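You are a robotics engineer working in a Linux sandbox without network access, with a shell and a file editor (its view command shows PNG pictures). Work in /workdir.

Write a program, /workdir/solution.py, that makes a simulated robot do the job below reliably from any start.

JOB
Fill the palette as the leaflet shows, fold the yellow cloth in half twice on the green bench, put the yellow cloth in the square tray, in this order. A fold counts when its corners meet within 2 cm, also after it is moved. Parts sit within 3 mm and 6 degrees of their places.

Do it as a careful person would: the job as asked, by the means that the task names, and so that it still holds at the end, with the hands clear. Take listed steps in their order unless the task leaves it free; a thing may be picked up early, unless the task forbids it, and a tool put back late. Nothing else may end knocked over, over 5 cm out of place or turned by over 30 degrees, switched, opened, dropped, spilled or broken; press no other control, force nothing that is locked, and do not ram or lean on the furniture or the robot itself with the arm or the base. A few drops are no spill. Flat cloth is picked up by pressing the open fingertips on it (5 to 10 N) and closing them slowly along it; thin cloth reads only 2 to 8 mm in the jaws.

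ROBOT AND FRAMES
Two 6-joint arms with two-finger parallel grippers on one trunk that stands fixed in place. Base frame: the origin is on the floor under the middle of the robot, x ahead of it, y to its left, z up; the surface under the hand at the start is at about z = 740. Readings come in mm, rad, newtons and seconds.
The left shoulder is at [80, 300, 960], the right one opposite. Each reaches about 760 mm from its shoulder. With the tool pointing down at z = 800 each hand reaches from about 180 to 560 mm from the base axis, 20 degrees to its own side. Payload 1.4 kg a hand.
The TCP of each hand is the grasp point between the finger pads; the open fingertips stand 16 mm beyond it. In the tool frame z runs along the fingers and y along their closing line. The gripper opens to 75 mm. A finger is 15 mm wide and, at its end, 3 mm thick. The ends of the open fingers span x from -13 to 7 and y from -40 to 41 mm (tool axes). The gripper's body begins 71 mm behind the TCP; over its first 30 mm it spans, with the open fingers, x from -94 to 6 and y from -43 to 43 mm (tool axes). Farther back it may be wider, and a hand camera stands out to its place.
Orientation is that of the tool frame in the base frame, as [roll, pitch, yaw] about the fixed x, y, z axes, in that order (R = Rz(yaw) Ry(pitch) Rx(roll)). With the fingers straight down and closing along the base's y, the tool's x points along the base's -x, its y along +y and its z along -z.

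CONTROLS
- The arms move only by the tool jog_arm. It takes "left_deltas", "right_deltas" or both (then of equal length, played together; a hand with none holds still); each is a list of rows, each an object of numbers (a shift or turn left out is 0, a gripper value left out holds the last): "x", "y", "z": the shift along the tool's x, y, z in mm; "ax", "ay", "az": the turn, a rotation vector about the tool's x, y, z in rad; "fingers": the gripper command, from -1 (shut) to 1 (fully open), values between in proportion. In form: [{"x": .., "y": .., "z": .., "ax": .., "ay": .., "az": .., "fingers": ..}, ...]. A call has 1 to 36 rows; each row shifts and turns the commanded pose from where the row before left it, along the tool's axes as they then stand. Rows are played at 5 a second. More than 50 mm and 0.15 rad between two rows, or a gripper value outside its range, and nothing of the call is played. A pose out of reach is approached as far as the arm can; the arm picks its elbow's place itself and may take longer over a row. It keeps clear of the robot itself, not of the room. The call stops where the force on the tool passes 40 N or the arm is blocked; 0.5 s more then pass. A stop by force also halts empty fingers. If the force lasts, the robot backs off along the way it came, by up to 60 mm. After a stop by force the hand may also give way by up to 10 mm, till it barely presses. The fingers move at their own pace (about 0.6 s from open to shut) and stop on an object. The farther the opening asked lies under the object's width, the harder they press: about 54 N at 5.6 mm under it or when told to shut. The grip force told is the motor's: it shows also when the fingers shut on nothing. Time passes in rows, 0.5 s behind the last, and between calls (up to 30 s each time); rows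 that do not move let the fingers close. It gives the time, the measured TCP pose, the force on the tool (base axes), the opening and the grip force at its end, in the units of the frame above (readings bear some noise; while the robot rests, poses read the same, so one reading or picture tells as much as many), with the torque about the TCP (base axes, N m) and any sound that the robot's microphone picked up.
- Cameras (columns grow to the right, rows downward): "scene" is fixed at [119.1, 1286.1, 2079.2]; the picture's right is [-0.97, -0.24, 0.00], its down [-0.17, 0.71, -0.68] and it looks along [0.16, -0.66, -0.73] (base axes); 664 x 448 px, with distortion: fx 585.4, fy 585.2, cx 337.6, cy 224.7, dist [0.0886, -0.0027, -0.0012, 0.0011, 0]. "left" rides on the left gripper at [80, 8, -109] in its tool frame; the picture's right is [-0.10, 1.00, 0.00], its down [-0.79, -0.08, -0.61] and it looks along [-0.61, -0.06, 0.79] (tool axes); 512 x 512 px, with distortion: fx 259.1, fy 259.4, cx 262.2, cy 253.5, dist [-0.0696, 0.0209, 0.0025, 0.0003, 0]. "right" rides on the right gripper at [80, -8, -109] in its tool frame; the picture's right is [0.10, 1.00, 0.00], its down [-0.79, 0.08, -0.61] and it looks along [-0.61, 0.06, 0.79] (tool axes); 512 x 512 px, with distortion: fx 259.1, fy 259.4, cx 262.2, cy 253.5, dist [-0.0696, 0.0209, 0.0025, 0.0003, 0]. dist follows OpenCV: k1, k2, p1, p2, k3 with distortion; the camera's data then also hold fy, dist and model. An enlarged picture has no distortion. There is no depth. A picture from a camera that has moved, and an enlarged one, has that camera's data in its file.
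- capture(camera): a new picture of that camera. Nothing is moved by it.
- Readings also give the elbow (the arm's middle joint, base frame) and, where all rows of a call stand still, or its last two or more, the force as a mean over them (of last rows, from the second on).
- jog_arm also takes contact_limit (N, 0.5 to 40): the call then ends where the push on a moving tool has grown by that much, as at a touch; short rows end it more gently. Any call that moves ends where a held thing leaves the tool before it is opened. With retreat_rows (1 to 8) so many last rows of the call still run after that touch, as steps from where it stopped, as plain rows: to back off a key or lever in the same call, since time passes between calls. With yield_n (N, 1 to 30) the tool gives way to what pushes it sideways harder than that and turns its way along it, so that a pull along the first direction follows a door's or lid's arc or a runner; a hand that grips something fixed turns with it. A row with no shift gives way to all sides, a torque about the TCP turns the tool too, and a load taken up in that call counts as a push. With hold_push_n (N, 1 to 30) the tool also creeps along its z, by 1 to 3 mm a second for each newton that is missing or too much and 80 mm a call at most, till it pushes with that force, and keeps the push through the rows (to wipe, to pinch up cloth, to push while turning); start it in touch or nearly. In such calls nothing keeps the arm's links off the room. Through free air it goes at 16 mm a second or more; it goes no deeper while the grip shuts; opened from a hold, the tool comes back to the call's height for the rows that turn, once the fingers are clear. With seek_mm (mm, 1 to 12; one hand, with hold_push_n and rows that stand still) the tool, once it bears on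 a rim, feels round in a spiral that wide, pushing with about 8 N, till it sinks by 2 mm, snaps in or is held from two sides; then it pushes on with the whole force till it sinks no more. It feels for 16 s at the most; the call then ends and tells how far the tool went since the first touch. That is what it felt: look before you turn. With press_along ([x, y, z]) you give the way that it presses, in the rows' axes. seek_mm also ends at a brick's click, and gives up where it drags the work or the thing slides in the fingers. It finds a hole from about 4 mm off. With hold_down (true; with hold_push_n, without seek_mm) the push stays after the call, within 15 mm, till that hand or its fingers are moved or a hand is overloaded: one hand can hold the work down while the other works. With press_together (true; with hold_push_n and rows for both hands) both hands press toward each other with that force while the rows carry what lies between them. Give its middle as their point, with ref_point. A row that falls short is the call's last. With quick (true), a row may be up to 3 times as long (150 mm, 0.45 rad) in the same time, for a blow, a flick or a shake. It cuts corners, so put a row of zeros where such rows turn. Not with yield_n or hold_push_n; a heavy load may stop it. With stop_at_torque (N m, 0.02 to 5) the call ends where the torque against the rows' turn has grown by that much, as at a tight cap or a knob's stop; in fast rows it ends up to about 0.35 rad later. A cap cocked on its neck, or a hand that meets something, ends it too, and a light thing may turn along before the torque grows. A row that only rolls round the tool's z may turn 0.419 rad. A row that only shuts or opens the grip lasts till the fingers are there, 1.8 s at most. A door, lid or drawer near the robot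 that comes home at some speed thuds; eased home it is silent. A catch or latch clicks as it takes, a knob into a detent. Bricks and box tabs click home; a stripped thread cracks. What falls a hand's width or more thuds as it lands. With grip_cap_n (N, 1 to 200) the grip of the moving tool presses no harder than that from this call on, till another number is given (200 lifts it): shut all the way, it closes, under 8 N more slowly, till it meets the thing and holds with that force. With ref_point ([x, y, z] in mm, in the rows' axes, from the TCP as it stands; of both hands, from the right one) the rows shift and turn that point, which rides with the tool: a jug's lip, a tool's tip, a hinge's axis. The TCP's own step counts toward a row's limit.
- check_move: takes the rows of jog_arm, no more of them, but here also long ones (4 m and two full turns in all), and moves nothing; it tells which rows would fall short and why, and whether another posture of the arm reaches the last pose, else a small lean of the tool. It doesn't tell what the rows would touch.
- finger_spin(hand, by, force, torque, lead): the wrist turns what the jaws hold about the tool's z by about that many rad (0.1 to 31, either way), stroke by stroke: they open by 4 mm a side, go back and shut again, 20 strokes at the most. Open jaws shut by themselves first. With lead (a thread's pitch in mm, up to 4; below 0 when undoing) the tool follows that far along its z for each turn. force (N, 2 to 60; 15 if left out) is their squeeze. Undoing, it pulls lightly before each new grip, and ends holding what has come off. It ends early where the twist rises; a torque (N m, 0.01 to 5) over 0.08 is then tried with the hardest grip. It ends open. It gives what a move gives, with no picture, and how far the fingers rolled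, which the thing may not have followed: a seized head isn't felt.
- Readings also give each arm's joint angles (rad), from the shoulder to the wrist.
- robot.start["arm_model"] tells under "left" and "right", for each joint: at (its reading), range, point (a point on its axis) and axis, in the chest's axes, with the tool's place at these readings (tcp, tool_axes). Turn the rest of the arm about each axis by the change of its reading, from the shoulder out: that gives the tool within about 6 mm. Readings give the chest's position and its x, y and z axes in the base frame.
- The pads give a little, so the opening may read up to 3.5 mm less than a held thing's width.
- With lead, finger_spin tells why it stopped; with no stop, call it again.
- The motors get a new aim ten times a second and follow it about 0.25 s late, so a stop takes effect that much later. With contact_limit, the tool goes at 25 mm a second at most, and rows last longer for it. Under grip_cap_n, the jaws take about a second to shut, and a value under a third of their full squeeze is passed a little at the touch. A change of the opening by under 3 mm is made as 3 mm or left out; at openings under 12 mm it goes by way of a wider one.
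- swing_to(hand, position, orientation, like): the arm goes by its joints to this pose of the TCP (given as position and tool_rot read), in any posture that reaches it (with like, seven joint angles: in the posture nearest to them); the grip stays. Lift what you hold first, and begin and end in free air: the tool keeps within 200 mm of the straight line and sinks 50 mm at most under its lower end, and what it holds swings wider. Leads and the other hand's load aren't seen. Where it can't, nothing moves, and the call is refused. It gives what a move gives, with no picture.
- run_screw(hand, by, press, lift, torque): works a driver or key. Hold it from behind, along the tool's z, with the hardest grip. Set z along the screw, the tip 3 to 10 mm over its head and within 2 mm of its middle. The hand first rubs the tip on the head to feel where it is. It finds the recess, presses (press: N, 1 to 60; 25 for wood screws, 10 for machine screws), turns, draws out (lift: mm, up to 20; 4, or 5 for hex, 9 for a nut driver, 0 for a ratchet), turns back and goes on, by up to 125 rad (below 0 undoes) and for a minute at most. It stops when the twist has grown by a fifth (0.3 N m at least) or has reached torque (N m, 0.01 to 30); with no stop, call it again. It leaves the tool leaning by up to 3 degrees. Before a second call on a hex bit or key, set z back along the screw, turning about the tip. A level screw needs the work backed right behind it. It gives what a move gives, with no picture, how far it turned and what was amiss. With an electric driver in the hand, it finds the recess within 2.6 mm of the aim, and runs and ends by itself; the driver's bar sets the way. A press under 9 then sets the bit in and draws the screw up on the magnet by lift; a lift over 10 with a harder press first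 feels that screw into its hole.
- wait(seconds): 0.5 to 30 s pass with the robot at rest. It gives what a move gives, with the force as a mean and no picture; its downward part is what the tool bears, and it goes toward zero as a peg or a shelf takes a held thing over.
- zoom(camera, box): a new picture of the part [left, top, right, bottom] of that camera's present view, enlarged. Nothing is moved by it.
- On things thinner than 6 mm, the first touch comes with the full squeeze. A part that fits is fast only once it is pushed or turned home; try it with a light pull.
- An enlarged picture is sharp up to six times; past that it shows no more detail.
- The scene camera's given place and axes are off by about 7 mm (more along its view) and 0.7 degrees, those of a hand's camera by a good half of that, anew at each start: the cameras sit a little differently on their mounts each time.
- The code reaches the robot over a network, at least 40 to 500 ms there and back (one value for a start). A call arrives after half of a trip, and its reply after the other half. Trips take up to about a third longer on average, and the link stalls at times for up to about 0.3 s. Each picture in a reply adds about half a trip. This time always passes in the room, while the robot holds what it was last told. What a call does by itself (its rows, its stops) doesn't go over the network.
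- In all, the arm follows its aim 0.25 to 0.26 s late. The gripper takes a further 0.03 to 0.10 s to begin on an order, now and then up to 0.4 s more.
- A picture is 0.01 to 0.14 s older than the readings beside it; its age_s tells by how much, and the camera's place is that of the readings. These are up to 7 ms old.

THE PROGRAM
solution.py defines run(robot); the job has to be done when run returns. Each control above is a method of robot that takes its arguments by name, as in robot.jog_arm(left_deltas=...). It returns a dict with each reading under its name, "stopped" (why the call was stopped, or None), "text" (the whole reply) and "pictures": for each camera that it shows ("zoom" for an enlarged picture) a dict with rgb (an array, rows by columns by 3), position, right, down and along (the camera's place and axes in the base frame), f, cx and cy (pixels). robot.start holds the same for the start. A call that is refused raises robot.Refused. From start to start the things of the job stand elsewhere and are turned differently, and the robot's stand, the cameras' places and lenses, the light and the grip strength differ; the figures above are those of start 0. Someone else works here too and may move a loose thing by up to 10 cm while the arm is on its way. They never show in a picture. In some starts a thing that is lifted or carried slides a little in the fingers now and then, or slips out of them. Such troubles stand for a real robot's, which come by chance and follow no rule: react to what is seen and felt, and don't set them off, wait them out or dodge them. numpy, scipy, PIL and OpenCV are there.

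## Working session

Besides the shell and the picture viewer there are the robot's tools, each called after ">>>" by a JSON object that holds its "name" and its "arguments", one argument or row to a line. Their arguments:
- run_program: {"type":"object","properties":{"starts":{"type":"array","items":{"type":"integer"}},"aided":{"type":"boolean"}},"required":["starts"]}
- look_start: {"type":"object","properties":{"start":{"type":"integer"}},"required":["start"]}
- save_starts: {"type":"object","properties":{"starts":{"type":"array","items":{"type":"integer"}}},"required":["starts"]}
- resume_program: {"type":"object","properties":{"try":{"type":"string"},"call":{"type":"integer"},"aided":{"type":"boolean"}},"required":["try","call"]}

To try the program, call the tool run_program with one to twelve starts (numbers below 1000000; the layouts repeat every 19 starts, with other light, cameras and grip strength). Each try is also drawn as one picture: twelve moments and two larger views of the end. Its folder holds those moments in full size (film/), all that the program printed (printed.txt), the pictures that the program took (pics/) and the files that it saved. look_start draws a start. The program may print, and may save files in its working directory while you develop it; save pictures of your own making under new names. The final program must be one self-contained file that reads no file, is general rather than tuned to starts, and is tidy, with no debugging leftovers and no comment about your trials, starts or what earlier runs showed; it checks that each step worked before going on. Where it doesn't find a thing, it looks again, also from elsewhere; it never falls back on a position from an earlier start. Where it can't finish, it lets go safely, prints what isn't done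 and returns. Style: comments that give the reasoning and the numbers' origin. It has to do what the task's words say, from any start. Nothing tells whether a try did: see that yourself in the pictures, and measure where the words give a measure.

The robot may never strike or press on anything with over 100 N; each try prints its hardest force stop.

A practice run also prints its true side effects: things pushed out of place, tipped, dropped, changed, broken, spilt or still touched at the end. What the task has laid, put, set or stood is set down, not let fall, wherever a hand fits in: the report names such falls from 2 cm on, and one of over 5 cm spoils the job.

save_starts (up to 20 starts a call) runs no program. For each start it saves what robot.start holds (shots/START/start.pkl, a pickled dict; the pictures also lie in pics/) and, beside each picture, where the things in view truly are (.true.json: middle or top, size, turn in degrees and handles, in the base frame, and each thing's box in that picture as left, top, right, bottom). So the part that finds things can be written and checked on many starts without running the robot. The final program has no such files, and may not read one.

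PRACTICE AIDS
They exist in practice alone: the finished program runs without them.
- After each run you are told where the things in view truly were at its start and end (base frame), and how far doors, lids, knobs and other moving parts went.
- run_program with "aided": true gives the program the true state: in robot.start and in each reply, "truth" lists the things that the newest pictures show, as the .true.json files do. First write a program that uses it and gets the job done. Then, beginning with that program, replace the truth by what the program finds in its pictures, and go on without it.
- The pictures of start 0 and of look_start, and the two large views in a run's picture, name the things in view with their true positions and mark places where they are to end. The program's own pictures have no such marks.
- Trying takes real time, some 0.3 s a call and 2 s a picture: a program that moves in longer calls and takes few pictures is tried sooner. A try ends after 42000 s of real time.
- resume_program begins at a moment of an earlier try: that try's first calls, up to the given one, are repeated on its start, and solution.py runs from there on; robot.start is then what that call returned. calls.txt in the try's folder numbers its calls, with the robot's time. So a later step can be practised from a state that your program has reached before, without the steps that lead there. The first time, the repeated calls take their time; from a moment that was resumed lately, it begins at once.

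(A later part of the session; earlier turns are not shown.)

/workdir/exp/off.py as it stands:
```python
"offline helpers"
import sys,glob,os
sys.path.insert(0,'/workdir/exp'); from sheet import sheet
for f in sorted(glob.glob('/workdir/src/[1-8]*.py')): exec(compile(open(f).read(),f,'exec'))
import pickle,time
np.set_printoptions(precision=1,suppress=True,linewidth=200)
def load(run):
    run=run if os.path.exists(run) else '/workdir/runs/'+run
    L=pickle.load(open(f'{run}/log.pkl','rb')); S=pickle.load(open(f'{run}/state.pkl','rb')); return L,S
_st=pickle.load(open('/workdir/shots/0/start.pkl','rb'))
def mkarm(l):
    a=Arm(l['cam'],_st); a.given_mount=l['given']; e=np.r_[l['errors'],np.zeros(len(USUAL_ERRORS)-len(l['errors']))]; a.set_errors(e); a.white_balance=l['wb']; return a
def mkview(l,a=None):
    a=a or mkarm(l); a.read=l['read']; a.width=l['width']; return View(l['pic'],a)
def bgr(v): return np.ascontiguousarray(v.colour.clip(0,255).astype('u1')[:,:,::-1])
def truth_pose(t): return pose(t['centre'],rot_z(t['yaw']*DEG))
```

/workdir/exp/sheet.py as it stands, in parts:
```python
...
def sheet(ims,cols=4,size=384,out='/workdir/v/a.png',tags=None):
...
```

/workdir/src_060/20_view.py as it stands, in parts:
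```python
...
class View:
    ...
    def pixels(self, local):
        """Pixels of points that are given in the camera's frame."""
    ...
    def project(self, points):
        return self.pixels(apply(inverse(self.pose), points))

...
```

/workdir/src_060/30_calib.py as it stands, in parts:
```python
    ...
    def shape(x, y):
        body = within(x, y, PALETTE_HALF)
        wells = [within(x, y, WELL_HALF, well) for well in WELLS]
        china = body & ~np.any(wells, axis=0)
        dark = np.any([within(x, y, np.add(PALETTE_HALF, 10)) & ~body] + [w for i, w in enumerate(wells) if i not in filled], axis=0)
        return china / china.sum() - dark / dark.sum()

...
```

```bash
cd /workdir; cat exp/dev3.py; cat exp/rounds.py
```

```text
# ---- dev helpers
import pickle,time,os,traceback
np.set_printoptions(precision=1,suppress=True,linewidth=200)
LOG=[]; TAG=['']; _D=dict(centre=[0,0,0],yaw=0,tilt=0,own_corners=[[0,0,0]]*4,lies_open=0,top_z=0); TRUTH={k:dict(_D) for k in ('yellow cloth','square tray','china palette','no paint')}; LIMIT=[6000,60,6500]; TROUBLES=[0]; T0=time.time()
class Spy:
    def __init__(s,robot): s.r=robot; s.start=robot.start; s.Refused=robot.Refused; s.time=robot.start.get('time',0); s.note(robot.start); s.last=robot.start
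    def note(s,r):
        for t in r.get('truth') or []:
            if 'centre' in t: TRUTH[t['name']]=t
        s.time=r.get('time',s.time); s.last=r
        if 'time' in r: s.reading=r
    def __getattr__(s,n):
        f=getattr(s.r,n)
        def g(**k):
            s.calls=s.__dict__.get('calls',0)+1
            if s.time-s.start.get('time',0)>LIMIT[0] or time.time()-T0>LIMIT[2]: raise KeyboardInterrupt('watchdog time')
            if TROUBLES[0]>LIMIT[1]: raise KeyboardInterrupt('watchdog troubles')
            r=f(**k); s.note(r)
            if 'time' in r and 'yellow cloth' in TRUTH: print(s.calls,TAG[0],r['time'],r['left_position'],r['right_position'],r['left_gripper_width'],r['right_gripper_width'],r['left_ft_force'][2],r['right_ft_force'][2],TRUTH['yellow cloth']['own_corners'],file=open('trace.txt','a'))
            odd=[x for x in r if len(x)>22 and 'joint' not in x and 'times' not in x]
            if odd or r.get('stopped'): note('  call',s.calls,n,r.get('stopped'),[(x,r[x]) for x in odd])
            return r
        return g
_look=Rig.look
def look(self,arm,*a):
    v=_look(self,arm,*a)
    LOG.append(dict(cam=arm.name,tag=TAG[0],pic=dict(rgb=v.rgb,f=v.focal[0],fy=v.focal[1],cx=v.centre[0],cy=v.centre[1],dist=v.dist),read=v.read,width=v.width,errors=arm.errors.copy(),given=arm.given_mount,wb=arm.white_balance,
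        truth={k:dict(t) for k,t in TRUTH.items()},time=self.robot.time,call=self.robot.__dict__.get('calls',0),poses={a.name:a.pose for a in self.arms},widths={a.name:a.width for a in self.arms}))
    v.index=len(LOG)-1
    return v
Rig.look=look
class Jpg:
    def __init__(s,a): s.b=cv2.imencode('.jpg',np.ascontiguousarray(a),[cv2.IMWRITE_JPEG_QUALITY,93,cv2.IMWRITE_JPEG_SAMPLING_FACTOR,cv2.IMWRITE_JPEG_SAMPLING_FACTOR_444])[1]
    def __reduce__(s): return cv2.imdecode,(s.b,1)
def save(**k): pickle.dump([dict(l,pic=dict(l['pic'],rgb=Jpg(l['pic']['rgb']))) for l in LOG],open('log.pkl','wb')); pickle.dump(k,open('state.pkl','wb'))
def true_pose(name):
    t=TRUTH[name]; return pose(t['centre'],rot_z(t['yaw']*DEG))
START=int(os.path.basename(os.getcwd()).split('start')[-1].split('_')[0]) if 'start' in os.path.basename(os.getcwd()) else -1
def scene(rig,box=None,tag=None):
    p=(rig.robot.capture(camera='scene')['pictures']['scene'] if box is None else rig.robot.zoom(camera='scene',box=box)['pictures']['zoom'])
    LOG.append(dict(cam='scene',tag=tag or TAG[0],pic=p,truth={k:dict(t) for k,t in TRUTH.items()},time=rig.robot.time,call=rig.robot.calls))
def scene_at(rig,p,size=500,tag=None):
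    c=rig.robot.start['pictures']['scene']
    q=apply(inverse(camera_pose(c)),p); u=q[:2]/q[2]*c['f']+[c['cx'],c['cy']]; h=size/2/q[2]*c['f']
    u=np.clip(u,h,[664-h,448-h]); scene(rig,[int(u[0]-h),int(u[1]-h),int(u[0]+h),int(u[1]+h)],tag)
def own(): return np.array(TRUTH['yellow cloth']['own_corners'])
STATE={}
def note(*a):
    TROUBLES[0]+=str(a[0]).startswith('TROUBLE'); print(*a,file=open('notes.txt','a'))
def pan_errs(pans):
    o=[]
    for p in pans:
        tn=min([k for k in TRUTH if 'paint' in k],key=lambda k:norm(p.middle-TRUTH[k]['centre'])); u=TRUTH[tn]
        o.append(f"{p.hue}/{tn.split()[0]} {p.middle-u['centre']} {np.arccos(p.pose[2,2])/DEG:.0f}/{u['tilt']} {p.shade:.2f}")
    return o
def report(tag):
    C=own(); t=TRUTH['yellow cloth']; D=sorted(norm(C[i]-C[j]) for i in range(4) for j in range(i))
    note(tag,C.astype(int).tolist(),'d',np.round(D).astype(int),t['lies_open'],t['top_z'])
    return D
IDX=[0,1,2,3]
_report=report
def report(tag):
    C=own()
    if tag=='  back':
        o=np.argsort(C[:,2]); h,t=sorted(o[:2],key=lambda i:-C[i,1]),sorted(o[2:],key=lambda i:-C[i,1]); IDX[:]=[h[0],t[0],t[1],h[1]]
    if not IDX or TAG[0].startswith('round'): return _report(tag)
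    C=C[IDX]; t=TRUTH['yellow cloth']; D=sorted(norm(C[i]-C[j]) for i in range(4) for j in range(i)); I=lambda v:np.round(v).astype(int).tolist()
    if D[-1]>200: note(tag,'L1',I(C[0]),'2-1',I(C[1]-C[0]),'| L4',I(C[3]),'3-4',I(C[2]-C[3]),'d',I([norm(C[1]-C[0]),norm(C[2]-C[3])]),'top',t['top_z'],'log',len(LOG))
    else: note(tag,'L1',I(C[0]),'2',I(C[1]-C[0]),'3',I(C[2]-C[0]),'4',I(C[3]-C[0]),'max',I(D[-1]),'top',t['top_z'],'log',len(LOG))
    return D
def trouble(e): note('TROUBLE',e,[(f.name,f.lineno) for f in traceback.extract_tb(e.__traceback__)][1:])
def DEV_HELD(arm): return apply(inverse(arm.pose),own()[IDX][2:]).round().astype(int).tolist()

STORY=[]
def gaps_true():
    C=own(); return sorted(norm(C[i]-C[j]) for i in range(4) for j in range(i))
def DEV_GAP(gaps):
    D=gaps_true(); report('   true'); STORY.append('%s[%s|%d]'%(TAG[0][:2],'/'.join('%.0f'%g for g in gaps),D[-1] if D[-1]<150 else D[1]))
def DEV_SEEN(F):
    c=F.cloth; f=c.frame(); TAG[0]='round' if not F.folded else 'look'; report('SEEN'); TAG[0]='look'
    note('  area %.2f'%(c.area/SIDE**2),c.whole,norm(f-np.roll(f,1,0)),'call',F.rig.robot.calls,'log',len(LOG),'t',F.rig.robot.time,'real',round(time.time()-T0))
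    for k in c.corners: note('    ',k.point[:2],'h %.0f doubt %.1f true %.0f'%(k.height,k.doubt,norm(own()[:,:2]-k.point[:2]).min()))
def _mark(cls,name,letter):
    f=getattr(cls,name)
    def g(*a,**k):
        STORY.append(letter)
        try: return f(*a,**k)
        except Disturbed: STORY.append('!'); raise
    setattr(cls,name,g)
for _n,_l in (('spread','s'),('fetch','fetch'),('open_up','open'),('fold_once','F1'),('fold_again','F2'),('put_in_tray','T')): _mark(Folder,_n,_l)
_plan=Folder.plan_room
def _plan_room(F): STORY.append('pans(t%d,r%d,tr%d)'%(F.rig.robot.time,time.time()-T0,TROUBLES[0])); _plan(F)
Folder.plan_room=_plan_room
def setup(robot,fresh=False):
    "rig with the calibration cached for this start"
    robot=Spy(robot); f=f'/workdir/cal/{START}.pkl'
    if os.path.exists(f) and not fresh:
        c=pickle.load(open(f,'rb'))
        if 'left' not in robot.start.get('pictures',{}) or 'right' not in robot.start['pictures']:
            robot.start=dict(robot.wait(seconds=.5)); robot.start['pictures']={n:dict(p,rgb=np.zeros((512,512,3),'u1')) for n,p in c['pics'].items()}
        rig=Rig(robot)
        for a in rig.arms: a.given_mount=c[a.name]['given']; a.set_errors(c[a.name]['errors']); a.white_balance=c[a.name]['wb']
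        return rig,c['pal']
    rig=Rig(robot); TAG[0]='cal'; pal=calibrate(rig)
    pics={n:{k:v for k,v in robot.start['pictures'][n].items() if k!='rgb'} for n in ('left','right')}
    c={a.name:dict(given=a.given_mount,errors=a.errors,wb=a.white_balance) for a in rig.arms}|dict(pal=pal,pics=pics)
    pickle.dump(c,open('cal.pkl','wb'))
    try: pickle.dump(c,open(f,'wb'))
    except Exception as e: print('cannot cache',e)
    return rig,pal
def dev_clear(F):
    "carries pans that lie in the cloth's place onto the palette"
    rig=F.rig; a=rig.left; k=0
    for n,t in list(TRUTH.items()):
        if 'paint pan' not in n or t['centre'][1]>F.place[1]+SIDE/2+32 or F.bench.grid.sample(F.bench.to_cloth,np.array([t['centre']]))[0]<1 or t['centre'][1]>F.palette[1,3]-112 and t['centre'][1]>F.place[1]+SIDE/2+20: continue
        p=np.array(t['centre'],float); T=stance(F.bench,a,at_height(p,max(744,t['foot_top_z'][1]-12)),t['yaw']*DEG)
        if T is None: continue
        rig.move(a,above(a,BENCH+70),above(a,BENCH+70,T),shifted(T,UP*25),opening=42); rig.play({a:[T]},step=15); rig.fingers([a],0)
        rig.play({a:[above(a,BENCH+70),leaning(a,apply(F.palette,[-60+45*(k%3),25-50*(k//3),0])*[1,1,0]+UP*(BENCH+70),0),leaning(a,apply(F.palette,[-60+45*(k%3),25-50*(k//3),0])*[1,1,0]+UP*(BENCH+24),0)]}); rig.fingers([a],45); k+=1
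    rig.move(a,above(a)); note('cleared',k)

RNG=np.random.default_rng(START+1000*int(os.path.basename(os.getcwd())[:3]) if START>=0 else 0)
def say(tag):
    "true corner offsets into the story"
    C=own()[IDX]; I=lambda v:','.join('%d'%round(x) for x in v); D=gaps_true(); report(tag)
    STORY.append('\n %s '%tag+('%s | %s'%(I(C[1]-C[0]),I(C[2]-C[3])) if D[-1]>150 else '%s | %s | %s = %d'%(I(C[1]-C[0]),I(C[2]-C[0]),I(C[3]-C[0]),D[-1])))
def ready(rig,pal):
    F=Folder(rig,pal); F.plan_room(); dev_clear(F); end=apply(pal,PALETTE_CORNERS)[:,1].min(); by=RIGHTMOST+SIDE/2+ROOM+4-end
    if by>9:
        G=Filler(rig,pal); G.bench=F.bench
        def chk(): 
            rig.move(rig.left,above(rig.left)); rig.robot.capture(camera='scene'); t=TRUTH['china palette']; t=t if t['centre'][0] else dict(centre=pal[:3,3]+[0,by,0],yaw=heading(pal[:3,0])/DEG); d=wrap(2*(t['yaw']*DEG-heading(pal[:3,0])))/2
            G.palette=pose(at_height(t['centre'],PALETTE_TOP),rot_z(d)@pal[:3,:3])
        G.check_palette=chk; G.slide_palette(pal[1,3]+by); F.palette=G.palette; F.plan_room()
    F.move_tray(F.tray_aside,22,.14); return F
def until(F,done,rounds):
    for _ in range(rounds):
        if done(): return True
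        try: F.advance(False)
        except Disturbed as e: trouble(e); F.put_down()
    return done()
def run(robot):
    rig=None
    try:
        rig,pal=setup(robot); main(rig,pal)
    except (Exception,KeyboardInterrupt) as e:
        tb=traceback.extract_tb(e.__traceback__); print('EXC',repr(e)[:150],[(f.name,f.lineno) for f in tb][1:])
    finally:
        print(' '.join(STORY),'| real',round(time.time()-T0),file=open('story.txt','w')); save()
exec(open('/workdir/exp/off.py').read())
# rounds.py RUN [starts] [size]: mosaic of every see_cloth (4 views) with true corners and found corners
import re
ims=[];tags=[];rows=[]
for r in sorted(glob.glob(f'/workdir/runs/{int(sys.argv[1]):03d}_*'),key=lambda r:int(r.split('start')[-1].split('_')[0])):
    s=r.split('start')[-1]
    if len(sys.argv)>2 and sys.argv[2]!='all' and s not in sys.argv[2].split(','): continue
    L,S=load(r); row=[]
    for n in map(int,re.findall(r' log (\d+) t',open(r+'/notes.txt').read())):
        A={l['cam']:mkarm(l) for l in L[n-4:n]}; vs=[mkview(l,A[l['cam']]) for l in L[n-4:n]]
        oc=np.array(L[n-1]['truth']['yellow cloth']['own_corners']); c=Cloth(vs); m=c.middle
        g=Grid(m[:2]-215,m[:2]+215,1.0); acc=np.zeros(g.shape+(3,)); w=np.zeros(g.shape)
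        for v in vs:
            k=v.from_above(v.clear_of_hand(3),g,741)*np.exp(-norm(g.points(0)[...,:2]-v.pose[:2,3])/8)*1e12
            acc+=v.from_above(v.colour,g,741)*k[...,None]; w+=k
        im=np.ascontiguousarray((acc/np.maximum(w,1e-30)[...,None]).clip(0,255).astype('u1').transpose(1,0,2)[::-1,::-1,::-1])
        P=lambda p:tuple((430-g.cells(p)[::-1]).round().astype(int))
        for i,p in enumerate(oc): cv2.circle(im,P(p),8,(255,0,0),1); cv2.putText(im,str(i),P(p+[-25,-5,0]),0,.6,(255,0,0),2)
        for k in c.corners: cv2.circle(im,P(k.point),3,(0,0,255),-1); cv2.putText(im,'%.1f'%k.doubt,P(k.point+[6,14,0]),0,.55,(255,255,255),2)
        row.append((im,f's{s} {n} {L[n-1]["tag"]}'))
    rows.append(row)
cols=max(map(len,rows))
for row in rows:
    for im,t in row+[(np.zeros((9,9,3),'u1'),'')]*(cols-len(row)): ims.append(im); tags.append(t)
sheet(ims,cols,int(sys.argv[3]) if len(sys.argv)>3 else 300,tags=tags)
```

```bash
cd /workdir; timeout 550 python3 exp/rounds.py 60 19,2,25,28,38 130; ls -la v/a.png; python3 -c "
from PIL import Image; print(Image.open('v/a.png').size)"
```

```text
-rw-r--r-- 1 agent agent 1741136 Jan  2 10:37 v/a.png
(2210, 650)
```

View /workdir/v/a.png

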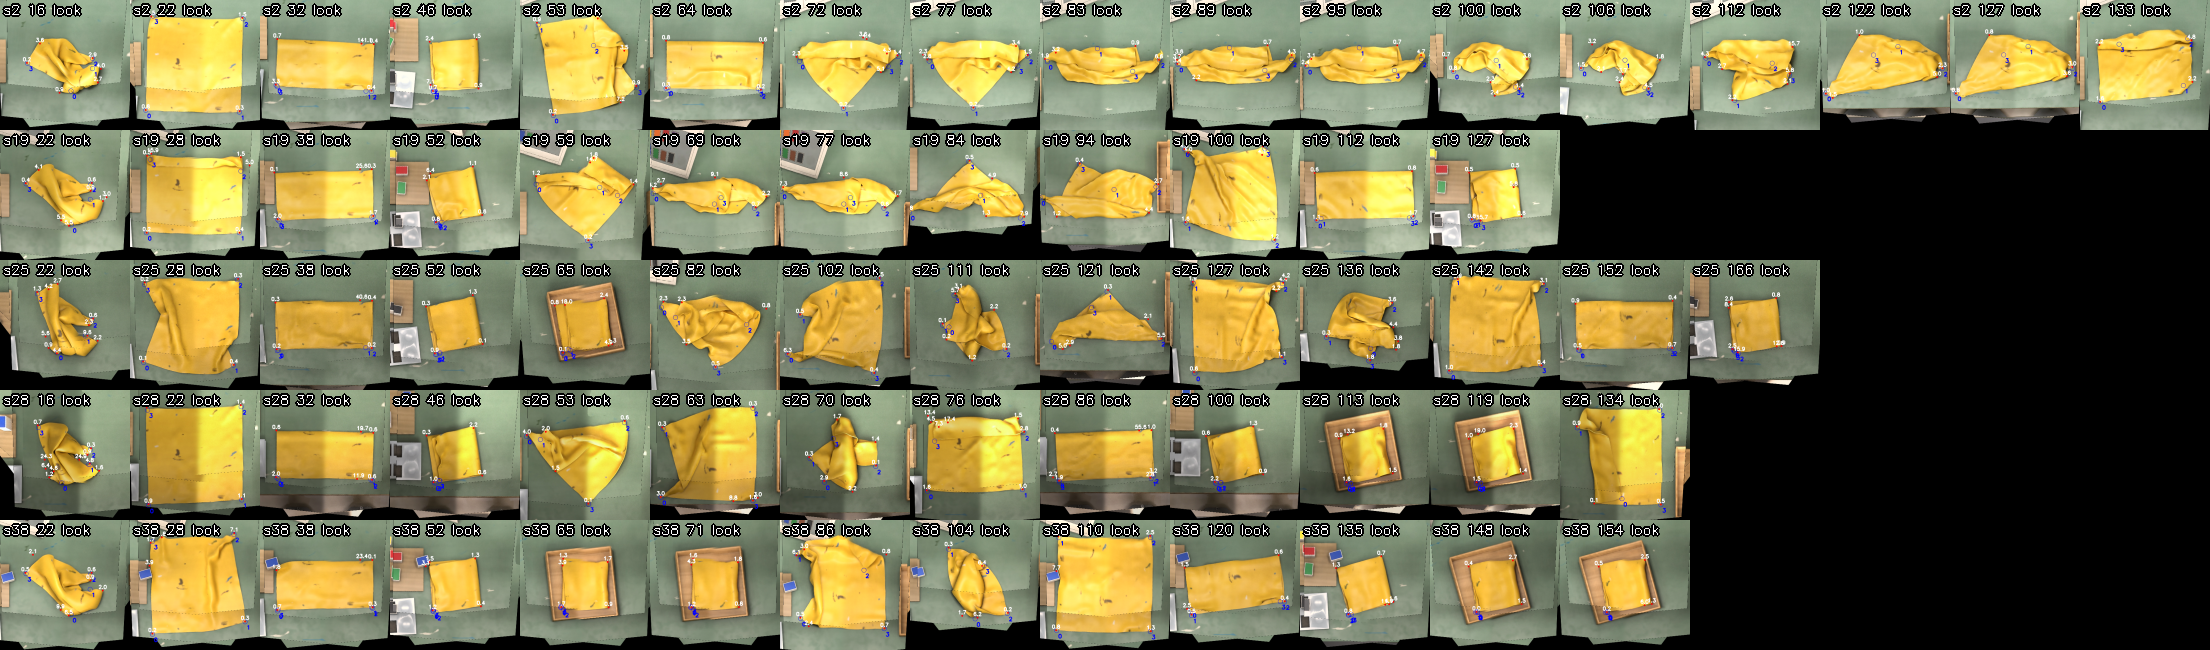

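```bash
cd /workdir; sed -n 135,262p src/35_bench.py; cat exp/showtag.py
```

```text
            return T
    raise Disturbed("a point is out of reach")


def yaw_of(T):
    return heading(np.cross(T[:3, 1], UP))


def stances(bench, arm, tips, across):
    """The poses with the fingertips on a point and the jaws closing along a heading, each with its cost."""
    for yaw in (across - np.pi / 2, across + np.pi / 2):
        for lean in np.arange(-0.49, 0.71, 0.07):
            T = on_tips(tips, hand_down(yaw, lean))
            if bench.allows(arm, T, BENCH + 25, 0.07) and arm.slack(shifted(T, UP * 35)) > 0.02:
                yield abs(lean) + 0.2 * abs(arm.joints(T)[5]), T


def stance(bench, arm, tips, across):
    return min(stances(bench, arm, tips, across), key=lambda each: each[0], default=(0, None))[1]


def eased(arm, T):
    """A stance, leant about its closing line till the arm has room to press and to lift there."""
    for lean in sorted(np.arange(-6, 7) * 0.05, key=abs):
        leant = on_tips(tips_of(T), T[:3, :3] @ rot_y(lean))
        if min(arm.slack(shifted(leant, UP * up)) for up in (-5, 25)) > 0.04:
            return leant
    raise Disturbed("a point is out of reach")


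def pitched(T, way, angle):
    """A pose turned about its fingertips, so that the hand leans toward a level direction."""
    return on_tips(tips_of(T), rot(np.cross(UP, way) * angle) @ T[:3, :3])


def tilt_for(step, opening):
    """The tilt at which one fingertip stands `step` mm lower than the other; by 0.17 rad the cloth is caught."""
    return min(np.arctan2(step, opening + 3), 0.17)


def bearing(arm, T, force):
    """The pose to command, so that the soft joints hold the hand at T while its fingertips bear on something with a force."""
    q = arm.motors_for(T)
    levers = np.array([tips_of(arm.forward(q + turn)) - tips_of(arm.forward(q)) for turn in np.eye(6) * 1e-4]) / 1e-4
    return arm.true_of(arm.forward(q + levers @ force / 1000 / STIFFNESS))


def pinch(rig, arm, T, opening, force, way=None, step=0.0, lead=None):
    """Presses the open fingertips on cloth from close above, and shuts them slowly along it.

    A level hand takes only the top layer. To take all layers at a rim that is `step` mm thick, the
    outer finger is kept that much lower, on the bench, and ploughs `way` toward the inner one.
    """
    way = level(heading(T[:3, 1])) if way is None else way
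    T = pitched(T, -way, tilt_for(step, opening))
    rig.move(arm, shifted(T, UP * 10), step=20, opening=opening)
    rig.settle({arm: shifted(T, UP * 10)}, 1.5, 3)
    rig.play({arm: [shifted(T, -UP * 2)]}, step=6)
    # A command that only goes down would also push the hand some 20 mm away from its shoulder.
    push = 0 * UP if lead is None else way * lead - UP * force * 0.85
    if lead is not None:
        rig.play({arm: [bearing(arm, T, push)]}, step=6, loaded=True)
    down, forward, axis = np.array([-UP, way * (step > 0), np.cross(way, UP)]) @ T[:3, :3]

    def press(widths, turns):
        rows = [row(forward * go / 2, axis * turn, width) for width, turn, go in zip(widths, turns, -np.diff(widths, prepend=widths[0]))]
        return rig.send({arm: rows}, hold_push_n=force, press_along=down.tolist(), ref_point=TIPS.tolist())

    press([opening] * (7 if lead is None else 4), [0] * 7)  # the soft joints take two seconds to build up the push, and tilt the hand as they do
    down_at = arm.pose
    for _ in range(3):
        widths = [opening, *np.linspace(opening, 0, int(opening / 4) + 1), 0]  # the jaws mangle steps under 3 mm
        tilt = np.arcsin(arm.pose[2, 1] * np.sign(arm.pose[:3, 1] @ way))
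        stopped = press(widths, np.diff([tilt] + [tilt_for(step, width) for width in widths]))
        # The robot takes a ridge that shifts in the jaws for a thing that it has lost, and stops.
        if "left the tool" not in (stopped or ""):
            break
        opening = arm.width
    arm.opening, arm.aim = 0, arm.read_of(bearing(arm, arm.pose, push))
    return down_at


def iron(rig, bench, arm, rim, way):
    """Strokes the top layer flat along `way` and out over a rim: the hind finger holds the cloth while the jaws open."""
    widths, force = np.linspace(14, JAW, 13), 6.0
    T = stance(bench, arm, rim + way * (12 - JAW / 2), heading(way))
    if T is None:
        raise Disturbed("the cloth's rim is out of reach")
    # The stroke tilts the hand by 0.05 rad onto the front finger; if that bears the more, it drags all of the cloth along.
    T = pitched(shifted(T, -way * np.ptp(widths) / 2), -way, 0.06)
    rig.move(arm, above(arm, rim[2] + 45), above(arm, rim[2] + 45, T), shifted(T, UP * 16), opening=widths[0])
    rig.settle({arm: shifted(T, UP * 16)}, 2, 2)
    rig.play({arm: [T]}, step=6)
    rig.play({arm: [bearing(arm, shifted(T, UP * 2), -UP * force * 0.85)]}, step=6, loaded=True)
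    down, forward, axis = np.array([-UP, way, np.cross(way, UP)]) @ T[:3, :3]
    for part in ([widths[0]] * 4, [*widths, JAW]):
        a = arm.pose  #dev
        rows = [row(forward * go / 2, axis * 0.03 * go / np.ptp(widths), width) for width, go in zip(part, np.diff(part, prepend=part[0]))]
        rig.send({arm: rows}, hold_push_n=force, press_along=down.tolist(), ref_point=TIPS.tolist())
    tl = lambda P: round(float(np.arcsin(P[2, 1] * np.sign(P[:3, 1] @ way))), 3); note('  IRON', arm.name, tl(a), tl(arm.pose), 'down', tips_of(a) - tips_of(T), 'slid', tips_of(arm.pose) - tips_of(a), 'lean', round(np.arccos(-T[2, 2]), 2)); report('   swept')  #dev
    arm.opening, arm.aim = JAW, arm.read_of(bearing(arm, arm.pose, -UP * force * 0.85))
    rig.play({arm: [above(arm, tips_of(arm.pose)[2] + 12, arm.pose)]}, step=10)
    rig.move(arm, above(arm, rim[2] + 55, arm.pose))


def draw_cloth_aside(rig, bench, height):
    """Takes the cloth where it is widest, and draws it to a bare place away from the pans."""
    grid, points = bench.grid, bench.grid.points(BENCH)
    middle = points[np.unravel_index(depth_inside(bench.cloth, grid.cell).argmax(), grid.shape)]
    taken = depth_inside(bench.bare | (bench.to_cloth < 12), grid.cell) < 12
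    # A hidden pan most likely lies under the cloth's side that is toward the palette.
    cost = 2.0 * taken + (bench.to_cloth < 35) * np.clip(0.3 + (points[..., 1] - middle[1]) / 100, 0, 1.5)
    moves = []
    for by in (length * level(angle) for length in (70, 100, 130) for angle in np.arange(0, 2 * np.pi, 0.25)):
        for arm in rig.arms:
            if norm((middle + by - arm.base)[:2]) < 540 and 270 < (middle + by)[0] < 510:
                moves.append((grid.sample(cost, points[bench.cloth] + by).mean() + norm(middle - arm.base) / 5000, arm, by))
    _, arm, by = min(moves, key=lambda move: move[0], default=(0, None, None))
    T = arm and stance(bench, arm, middle, heading(cv2.PCACompute(points[bench.cloth], None)[1][0]) + np.pi / 2)
    if T is None:
        raise Disturbed("the hand can't get at the cloth")
    note('aside', arm.name, middle, by)  #dev
    rig.move(rig.other(arm), above(rig.other(arm)), parked(rig.other(arm)))
    rig.move(arm, above(arm), above(arm, BENCH + 90, T), opening=55)
    pinch(rig, arm, T, 55, 5.0)
    rig.play({arm: [leaning(arm, middle + share * by + UP * z, yaw_of(T)) for share, z in ((0, height), (1, height), (1, 12))]}, step=25)
    rig.fingers([arm], 55)
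    rig.move(arm, above(arm), parked(arm))
import sys,glob,pickle
sys.path.insert(0,'/workdir/exp'); from sheet import sheet
# showtag.py RUNNO "tag:slice,..." cols size starts
ims=[];tags=[]
for s in sys.argv[5].split(','):
    L=pickle.load(open(f'/workdir/runs/{int(sys.argv[1]):03d}_start{s}/log.pkl','rb'))
    for part in sys.argv[2].split(';'):
        tag,ids=part.split('=')
        have=[i for i,l in enumerate(L) if l['tag']==tag]
        for k in eval(ids):
            if -len(have)<=k<len(have): i=have[k]; ims.append(L[i]['pic']['rgb'][:,:,::-1]); tags.append(f"s{s} {i} {L[i]['cam'][0]} {tag}")
sheet(ims,int(sys.argv[3]),int(sys.argv[4]),tags=tags)
```

```bash
cd /workdir; cat > exp/st.py <<'E'
exec(open('/workdir/exp/off.py').read())
# st.py RUN tag cols size starts: the verifier's pictures with the true corners
ims=[];tags=[]
for s in sys.argv[5].split(','):
    r=f'/workdir/runs/{int(sys.argv[1]):03d}_start{s}'; L,S=load(r)
    idx=[i for i,l in enumerate(L) if l['tag']==sys.argv[2]][:int(sys.argv[6]) if len(sys.argv)>6 else 2]
    for i in idx:
        l=L[i]; v=mkview(l,mkarm(l)); oc=np.array(l['truth']['yellow cloth']['own_corners'])
        im=np.ascontiguousarray(l['pic']['rgb'][...,::-1]); px=v.pixels(oc) if hasattr(v,'pixels') else v.project(oc)
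        c=px.mean(0).astype(int); h=120; c=np.clip(c,h,np.array(im.shape[1::-1])-h); im=cv2.resize(im[c[1]-h:c[1]+h,c[0]-h:c[0]+h],None,fx=2,fy=2,interpolation=cv2.INTER_CUBIC)
        for p,q in zip(px,oc): P=tuple(((p-c+h)*2).astype(int)); cv2.circle(im,P,3,(255,0,0),1); cv2.putText(im,'%d'%(q[2]-740),(P[0]+4,P[1]),0,.45,(255,0,0),1)
        ims.append(im); tags.append(f's{s} {i}')
sheet(ims,int(sys.argv[3]),int(sys.argv[4]),tags=tags)
E
grep -n "def " src/20_view.py; timeout 500 python3 exp/st.py 60 stack 4 420 19,2,28,6,9,21
```

```text
17:    def __init__(self, picture, arm):
26:    def pose(self):
29:    def pixels(self, local):
39:    def project(self, points):
42:    def local_rays(self, pixels):
48:    def on_plane(self, pixels, z):
53:    def inside(self, pixels, margin=2):
56:    def silhouette(self, local, margin):
64:    def clear_of_hand(self, margin=1.5):
70:    def from_above(self, image, grid, z):
79:    def __init__(self, low, high, cell):
83:    def points(self, z):
87:    def place(self, cells):
91:    def cells(self, points):
94:    def sample(self, image, points):
98:def sample(image, pixels):
102:def blur(image, sigma):
106:def rectangle_edges(middle, half, z, spacing):
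119:def find_edges(image, pixels, directions, reach):
130:def fit_edges(view, image, T, points, normals, reaches, least_rise, usable=None, prior=None):
150:        def misses(change):
```

View /workdir/v/a.png

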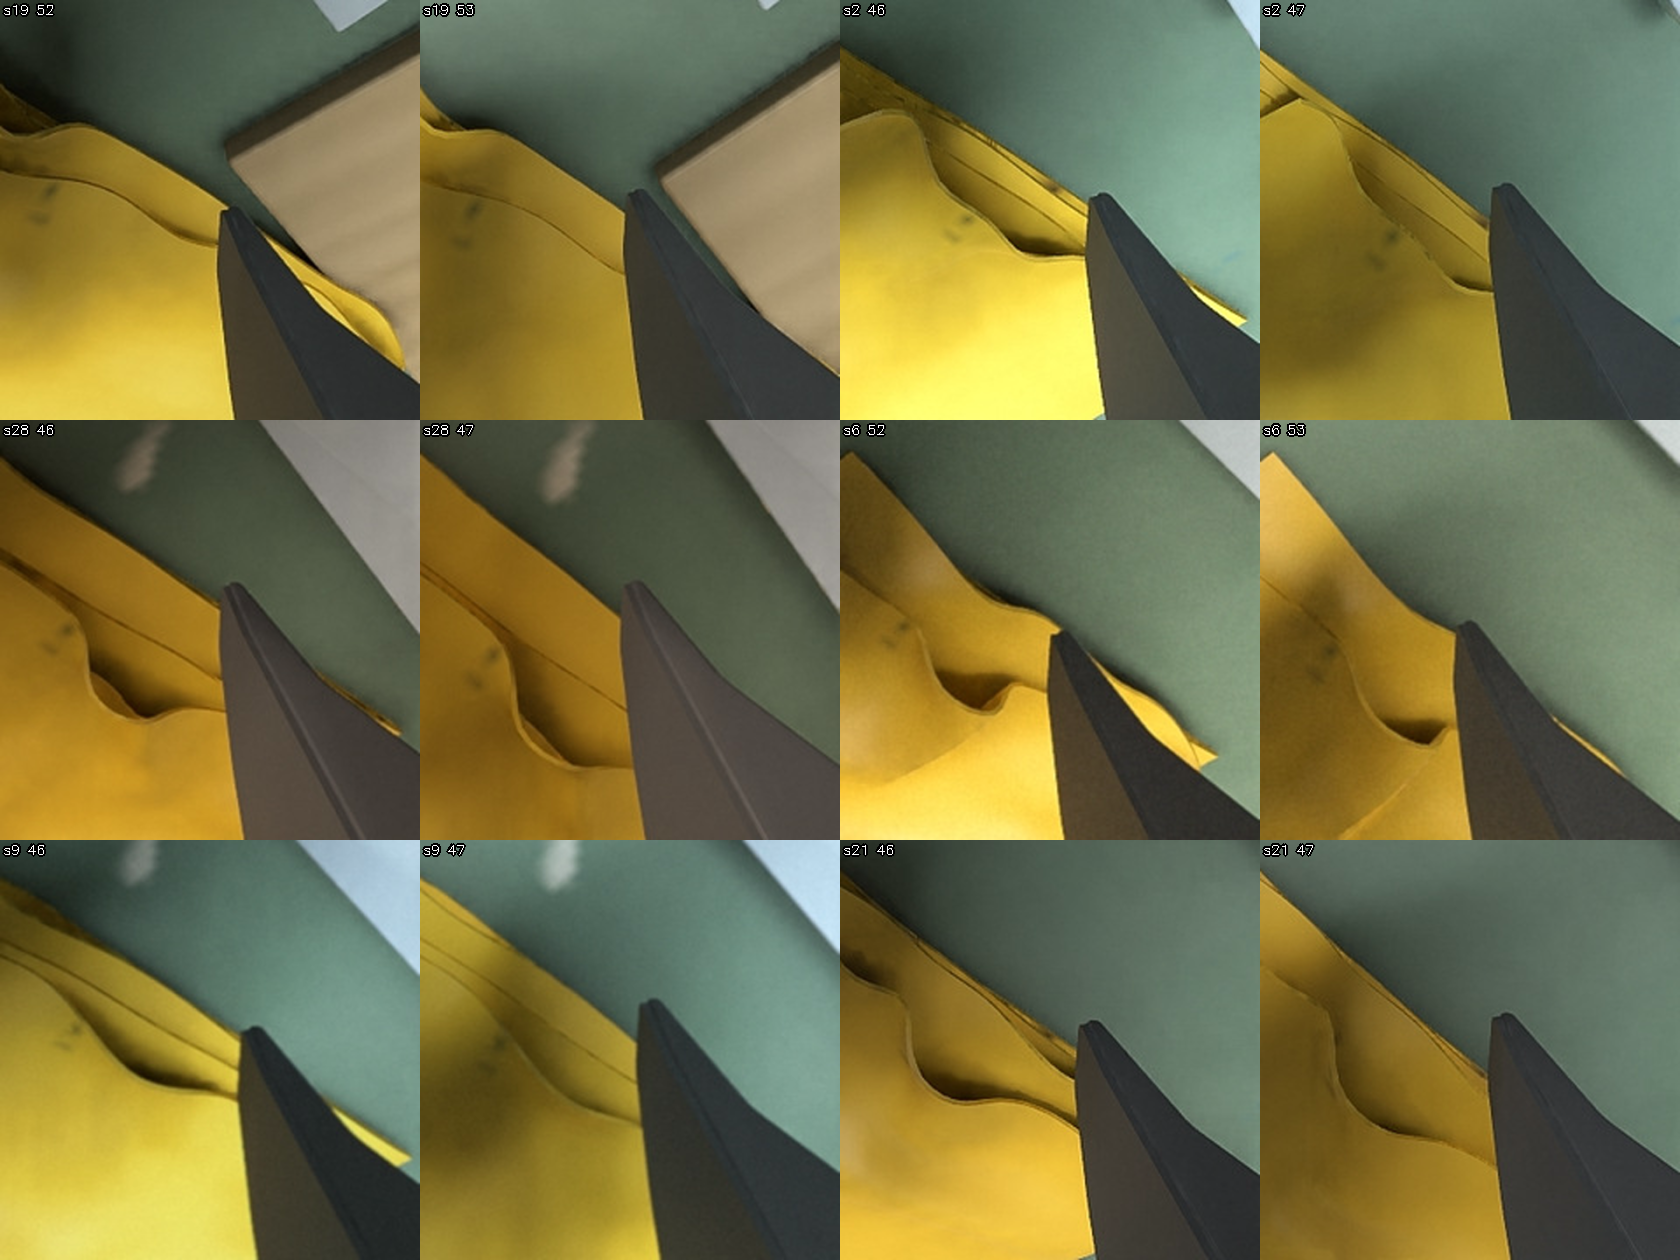

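```bash
cd /workdir; sed -i 's/px=v.pixels(oc) if hasattr(v,.pixels.) else v.project(oc)/px=v.project(oc)/; s/h=120/h=128/' exp/st.py; timeout 500 python3 exp/st.py 60 stack 4 380 19,2,28,6,9,21; grep -E "IRON|swept|  right off|  over" runs/060_start{19,2,28,6,9}/notes.txt | cut -c1-190 | awk 'NR<=60'
```

```text
runs/060_start19/notes.txt:  over L1 [294, 193, 745] 2-1 [32, 0, 11] | L4 [301, -116, 744] 3-4 [25, 8, 11] d [34, 28] top 766.0 log 34
runs/060_start19/notes.txt:  IRON left 0.063 0.048 down [ 0.  -0.5  3.6] slid [-19.1   0.1   0.9] lean 0.06
runs/060_start19/notes.txt:   swept L1 [300, 201, 744] 2-1 [5, 5, 5] | L4 [302, -114, 741] 3-4 [6, 6, 5] d [9, 10] top 758.0 log 34
runs/060_start19/notes.txt:  IRON right 0.054 0.033 down [-0.   0.4  1.6] slid [-17.1  -1.    0.7] lean 0.06
runs/060_start19/notes.txt:   swept L1 [291, 197, 744] 2-1 [3, 4, 3] | L4 [317, -118, 742] 3-4 [-2, 5, 0] d [6, 5] top 749.0 log 34
runs/060_start19/notes.txt:  over L1 [296, 193, 744] 2 [3, 3, 5] 3 [13, -29, 22] 4 [13, -29, 14] max 39 top 791.0 log 46
runs/060_start19/notes.txt:  right off L1 [296, 193, 744] 2 [3, 3, 5] 3 [11, -29, 23] 4 [10, -29, 15] max 39 top 785.0 log 47
runs/060_start19/notes.txt:  IRON left 0.063 0.056 down [ 0.2 -0.7  6.1] slid [ 0.1 21.3  1.2] lean 0.06
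runs/060_start19/notes.txt:   swept L1 [291, 181, 743] 2 [4, 3, 0] 3 [-3, 4, 11] 4 [-2, -16, 15] max 25 top 766.0 log 48
runs/060_start19/notes.txt:  over L1 [289, 200, 741] 2-1 [22, -21, 19] | L4 [301, -97, 750] 3-4 [18, -11, 9] d [36, 23] top 773.0 log 108
runs/060_start19/notes.txt:  IRON left 0.054 0.046 down [ 0.4 -0.9  3.3] slid [-19.    0.3   1. ] lean 0.06
runs/060_start19/notes.txt:   swept L1 [302, 204, 741] 2-1 [6, -12, 2] | L4 [300, -94, 750] 3-4 [2, -15, 0] d [14, 15] top 756.0 log 108
runs/060_start19/notes.txt:  IRON right 0.057 0.04 down [0.7 0.4 1.4] slid [-17.7  -1.    1. ] lean 0.06
runs/060_start19/notes.txt:   swept L1 [296, 204, 741] 2-1 [6, -14, 2] | L4 [309, -104, 745] 3-4 [4, -11, 4] d [15, 12] top 754.0 log 108
runs/060_start19/notes.txt:  over L1 [298, 208, 741] 2 [7, -15, 4] 3 [26, -24, 12] 4 [14, -28, 12] max 37 top 797.0 log 121
runs/060_start19/notes.txt:  right off L1 [298, 208, 741] 2 [7, -15, 5] 3 [26, -24, 12] 4 [13, -28, 11] max 37 top 799.0 log 122
runs/060_start19/notes.txt:  IRON left 0.048 0.049 down [ 2.9 -1.8  5.3] slid [-0.3 22.2  1.6] lean 0.06
runs/060_start19/notes.txt:   swept L1 [295, 198, 741] 2 [3, -14, 4] 3 [-2, -7, 5] 4 [-4, -29, 15] max 33 top 766.0 log 123
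runs/060_start2/notes.txt:  over L1 [306, 216, 762] 2-1 [28, 10, -6] | L4 [285, -80, 741] 3-4 [27, 9, 14] d [30, 32] top 766.0 log 28
runs/060_start2/notes.txt:  IRON left 0.057 0.04 down [ 0.5 -0.6  4.1] slid [-16.9   0.7   1. ] lean 0.06
runs/060_start2/notes.txt:   swept L1 [313, 233, 747] 2-1 [6, 4, 0] | L4 [284, -78, 741] 3-4 [8, 10, 3] d [7, 13] top 758.0 log 28
runs/060_start2/notes.txt:  IRON right 0.059 0.041 down [-0.1  0.7  2.4] slid [-17.8   0.7   0.8] lean 0.06
runs/060_start2/notes.txt:   swept L1 [307, 230, 748] 2-1 [4, 5, 1] | L4 [300, -84, 741] 3-4 [0, 18, 2] d [6, 18] top 756.0 log 28
runs/060_start2/notes.txt:  over L1 [303, 221, 749] 2 [2, 2, 2] 3 [8, -19, 16] 4 [21, -25, 22] max 39 top 787.0 log 40
runs/060_start2/notes.txt:  right off L1 [303, 222, 749] 2 [2, 1, 2] 3 [8, -20, 17] 4 [21, -26, 22] max 40 top 791.0 log 41
runs/060_start2/notes.txt:  IRON left 0.059 0.057 down [ 0.2 -0.2  6.5] slid [ 1.7 21.6  1.5] lean 0.06
runs/060_start2/notes.txt:   swept L1 [297, 210, 741] 2 [1, 1, 2] 3 [7, -4, 8] 4 [18, 3, 15] max 24 top 766.0 log 42
runs/060_start2/notes.txt:  over L1 [286, 216, 741] 2-1 [34, -2, 13] | L4 [287, -91, 749] 3-4 [43, 5, 10] d [36, 44] top 765.0 log 60
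runs/060_start2/notes.txt:  IRON left 0.054 0.034 down [ 0.3 -0.4  4.2] slid [-17.   -0.5   0.7] lean 0.06
runs/060_start2/notes.txt:   swept L1 [303, 222, 741] 2-1 [1, -7, 4] | L4 [284, -91, 745] 3-4 [10, 10, 4] d [8, 15] top 759.0 log 60
runs/060_start2/notes.txt:  IRON right 0.06 0.044 down [0.1 0.4 2. ] slid [-18.5  -0.2   1. ] lean 0.06
runs/060_start2/notes.txt:   swept L1 [295, 219, 741] 2-1 [1, -6, 4] | L4 [298, -95, 747] 3-4 [7, 9, 3] d [7, 12] top 758.0 log 60
runs/060_start28/notes.txt:  over L1 [282, 198, 741] 2-1 [32, 6, 9] | L4 [282, -111, 741] 3-4 [27, 7, 14] d [34, 31] top 766.0 log 28
runs/060_start28/notes.txt:  IRON left 0.061 0.048 down [-1.2 -0.2  5.5] slid [-17.6   0.2   1.1] lean 0.06
runs/060_start28/notes.txt:   swept L1 [297, 203, 741] 2-1 [4, 5, 2] | L4 [280, -109, 741] 3-4 [12, 6, 5] d [7, 14] top 757.0 log 28
runs/060_start28/notes.txt:  IRON right 0.056 0.035 down [0.2 0.3 2.1] slid [-17.8   0.1   1. ] lean 0.06
runs/060_start28/notes.txt:   swept L1 [292, 200, 741] 2-1 [4, 6, 2] | L4 [297, -114, 741] 3-4 [3, 5, 2] d [7, 6] top 750.0 log 28
runs/060_start28/notes.txt:  over L1 [291, 202, 741] 2 [2, 5, 2] 3 [12, -16, 17] 4 [8, -33, 15] max 41 top 781.0 log 40
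runs/060_start28/notes.txt:  right off L1 [290, 202, 741] 2 [3, 6, 2] 3 [12, -16, 17] 4 [8, -33, 16] max 42 top 765.0 log 41
runs/060_start28/notes.txt:  IRON left 0.061 0.056 down [1.1 0.6 7.8] slid [ 0.1 20.8  1.5] lean 0.06
runs/060_start28/notes.txt:   swept L1 [285, 189, 741] 2 [2, 5, 0] 3 [9, -13, 5] 4 [9, -11, 15] max 23 top 763.0 log 42
runs/060_start28/notes.txt:  over L1 [274, 197, 741] 2-1 [32, 9, 8] | L4 [290, -110, 748] 3-4 [18, 9, 7] d [34, 21] top 765.0 log 82
runs/060_start28/notes.txt:  IRON left 0.058 0.035 down [ 0.7 -0.3  5.4] slid [-17.2  -0.1   0.6] lean 0.06
runs/060_start28/notes.txt:   swept L1 [287, 206, 741] 2-1 [4, 0, 17] | L4 [287, -108, 747] 3-4 [-5, 9, -1] d [17, 10] top 758.0 log 82
runs/060_start28/notes.txt:  IRON right 0.053 0.037 down [1.5 0.4 2.4] slid [-17.4  -0.6   0.7] lean 0.06
runs/060_start28/notes.txt:   swept L1 [276, 201, 741] 2-1 [5, 1, 16] | L4 [303, -111, 748] 3-4 [-9, 6, -3] d [17, 11] top 757.0 log 82
runs/060_start28/notes.txt:  over L1 [277, 199, 741] 2 [8, 2, 21] 3 [10, -13, 16] 4 [21, -21, 15] max 33 top 788.0 log 94
runs/060_start28/notes.txt:  right off L1 [277, 199, 741] 2 [8, 2, 21] 3 [8, -13, 17] 4 [19, -20, 15] max 31 top 767.0 log 95
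runs/060_start28/notes.txt:  IRON left 0.064 0.056 down [-0.4 -0.6  7.9] slid [-0.6 19.5  2. ] lean 0.06
runs/060_start28/notes.txt:   swept L1 [272, 184, 741] 2 [4, 5, 11] 3 [3, -12, 4] 4 [5, -14, 6] max 20 top 767.0 log 96
runs/060_start6/notes.txt:  over L1 [282, 185, 741] 2-1 [31, 0, 8] | L4 [293, -123, 742] 3-4 [21, 18, 19] d [32, 34] top 767.0 log 34
runs/060_start6/notes.txt:  IRON left 0.055 0.048 down [-0.5 -0.3  3.4] slid [-19.1  -1.1   1.2] lean 0.06
runs/060_start6/notes.txt:   swept L1 [291, 197, 741] 2-1 [3, -1, 2] | L4 [289, -117, 741] 3-4 [15, 25, 29] d [4, 41] top 770.0 log 34
runs/060_start6/notes.txt:  IRON right 0.059 0.042 down [-0.1 -0.5  0.4] slid [-18.2   0.6   1.1] lean 0.06
runs/060_start6/notes.txt:   swept L1 [285, 193, 741] 2-1 [3, -1, 2] | L4 [305, -122, 741] 3-4 [1, 9, 10] d [4, 13] top 756.0 log 34
runs/060_start6/notes.txt:  over L1 [283, 188, 741] 2 [3, 0, 2] 3 [35, -4, 32] 4 [21, -10, 26] max 48 top 783.0 log 46
runs/060_start6/notes.txt:  right off L1 [283, 188, 741] 2 [3, 0, 2] 3 [33, -3, 32] 4 [19, -10, 26] max 46 top 773.0 log 47
runs/060_start6/notes.txt:  IRON left 0.06 0.054 down [0.5 0.2 6.1] slid [-0.6 21.   1.3] lean 0.06
runs/060_start6/notes.txt:   swept L1 [278, 176, 741] 2 [1, -1, 2] 3 [7, 11, 0] 4 [5, -8, 14] max 24 top 763.0 log 48
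runs/060_start6/notes.txt:  over L1 [300, 210, 745] 2-1 [27, -10, 8] | L4 [295, -97, 750] 3-4 [43, 15, 20] d [30, 50] top 770.0 log 105
```

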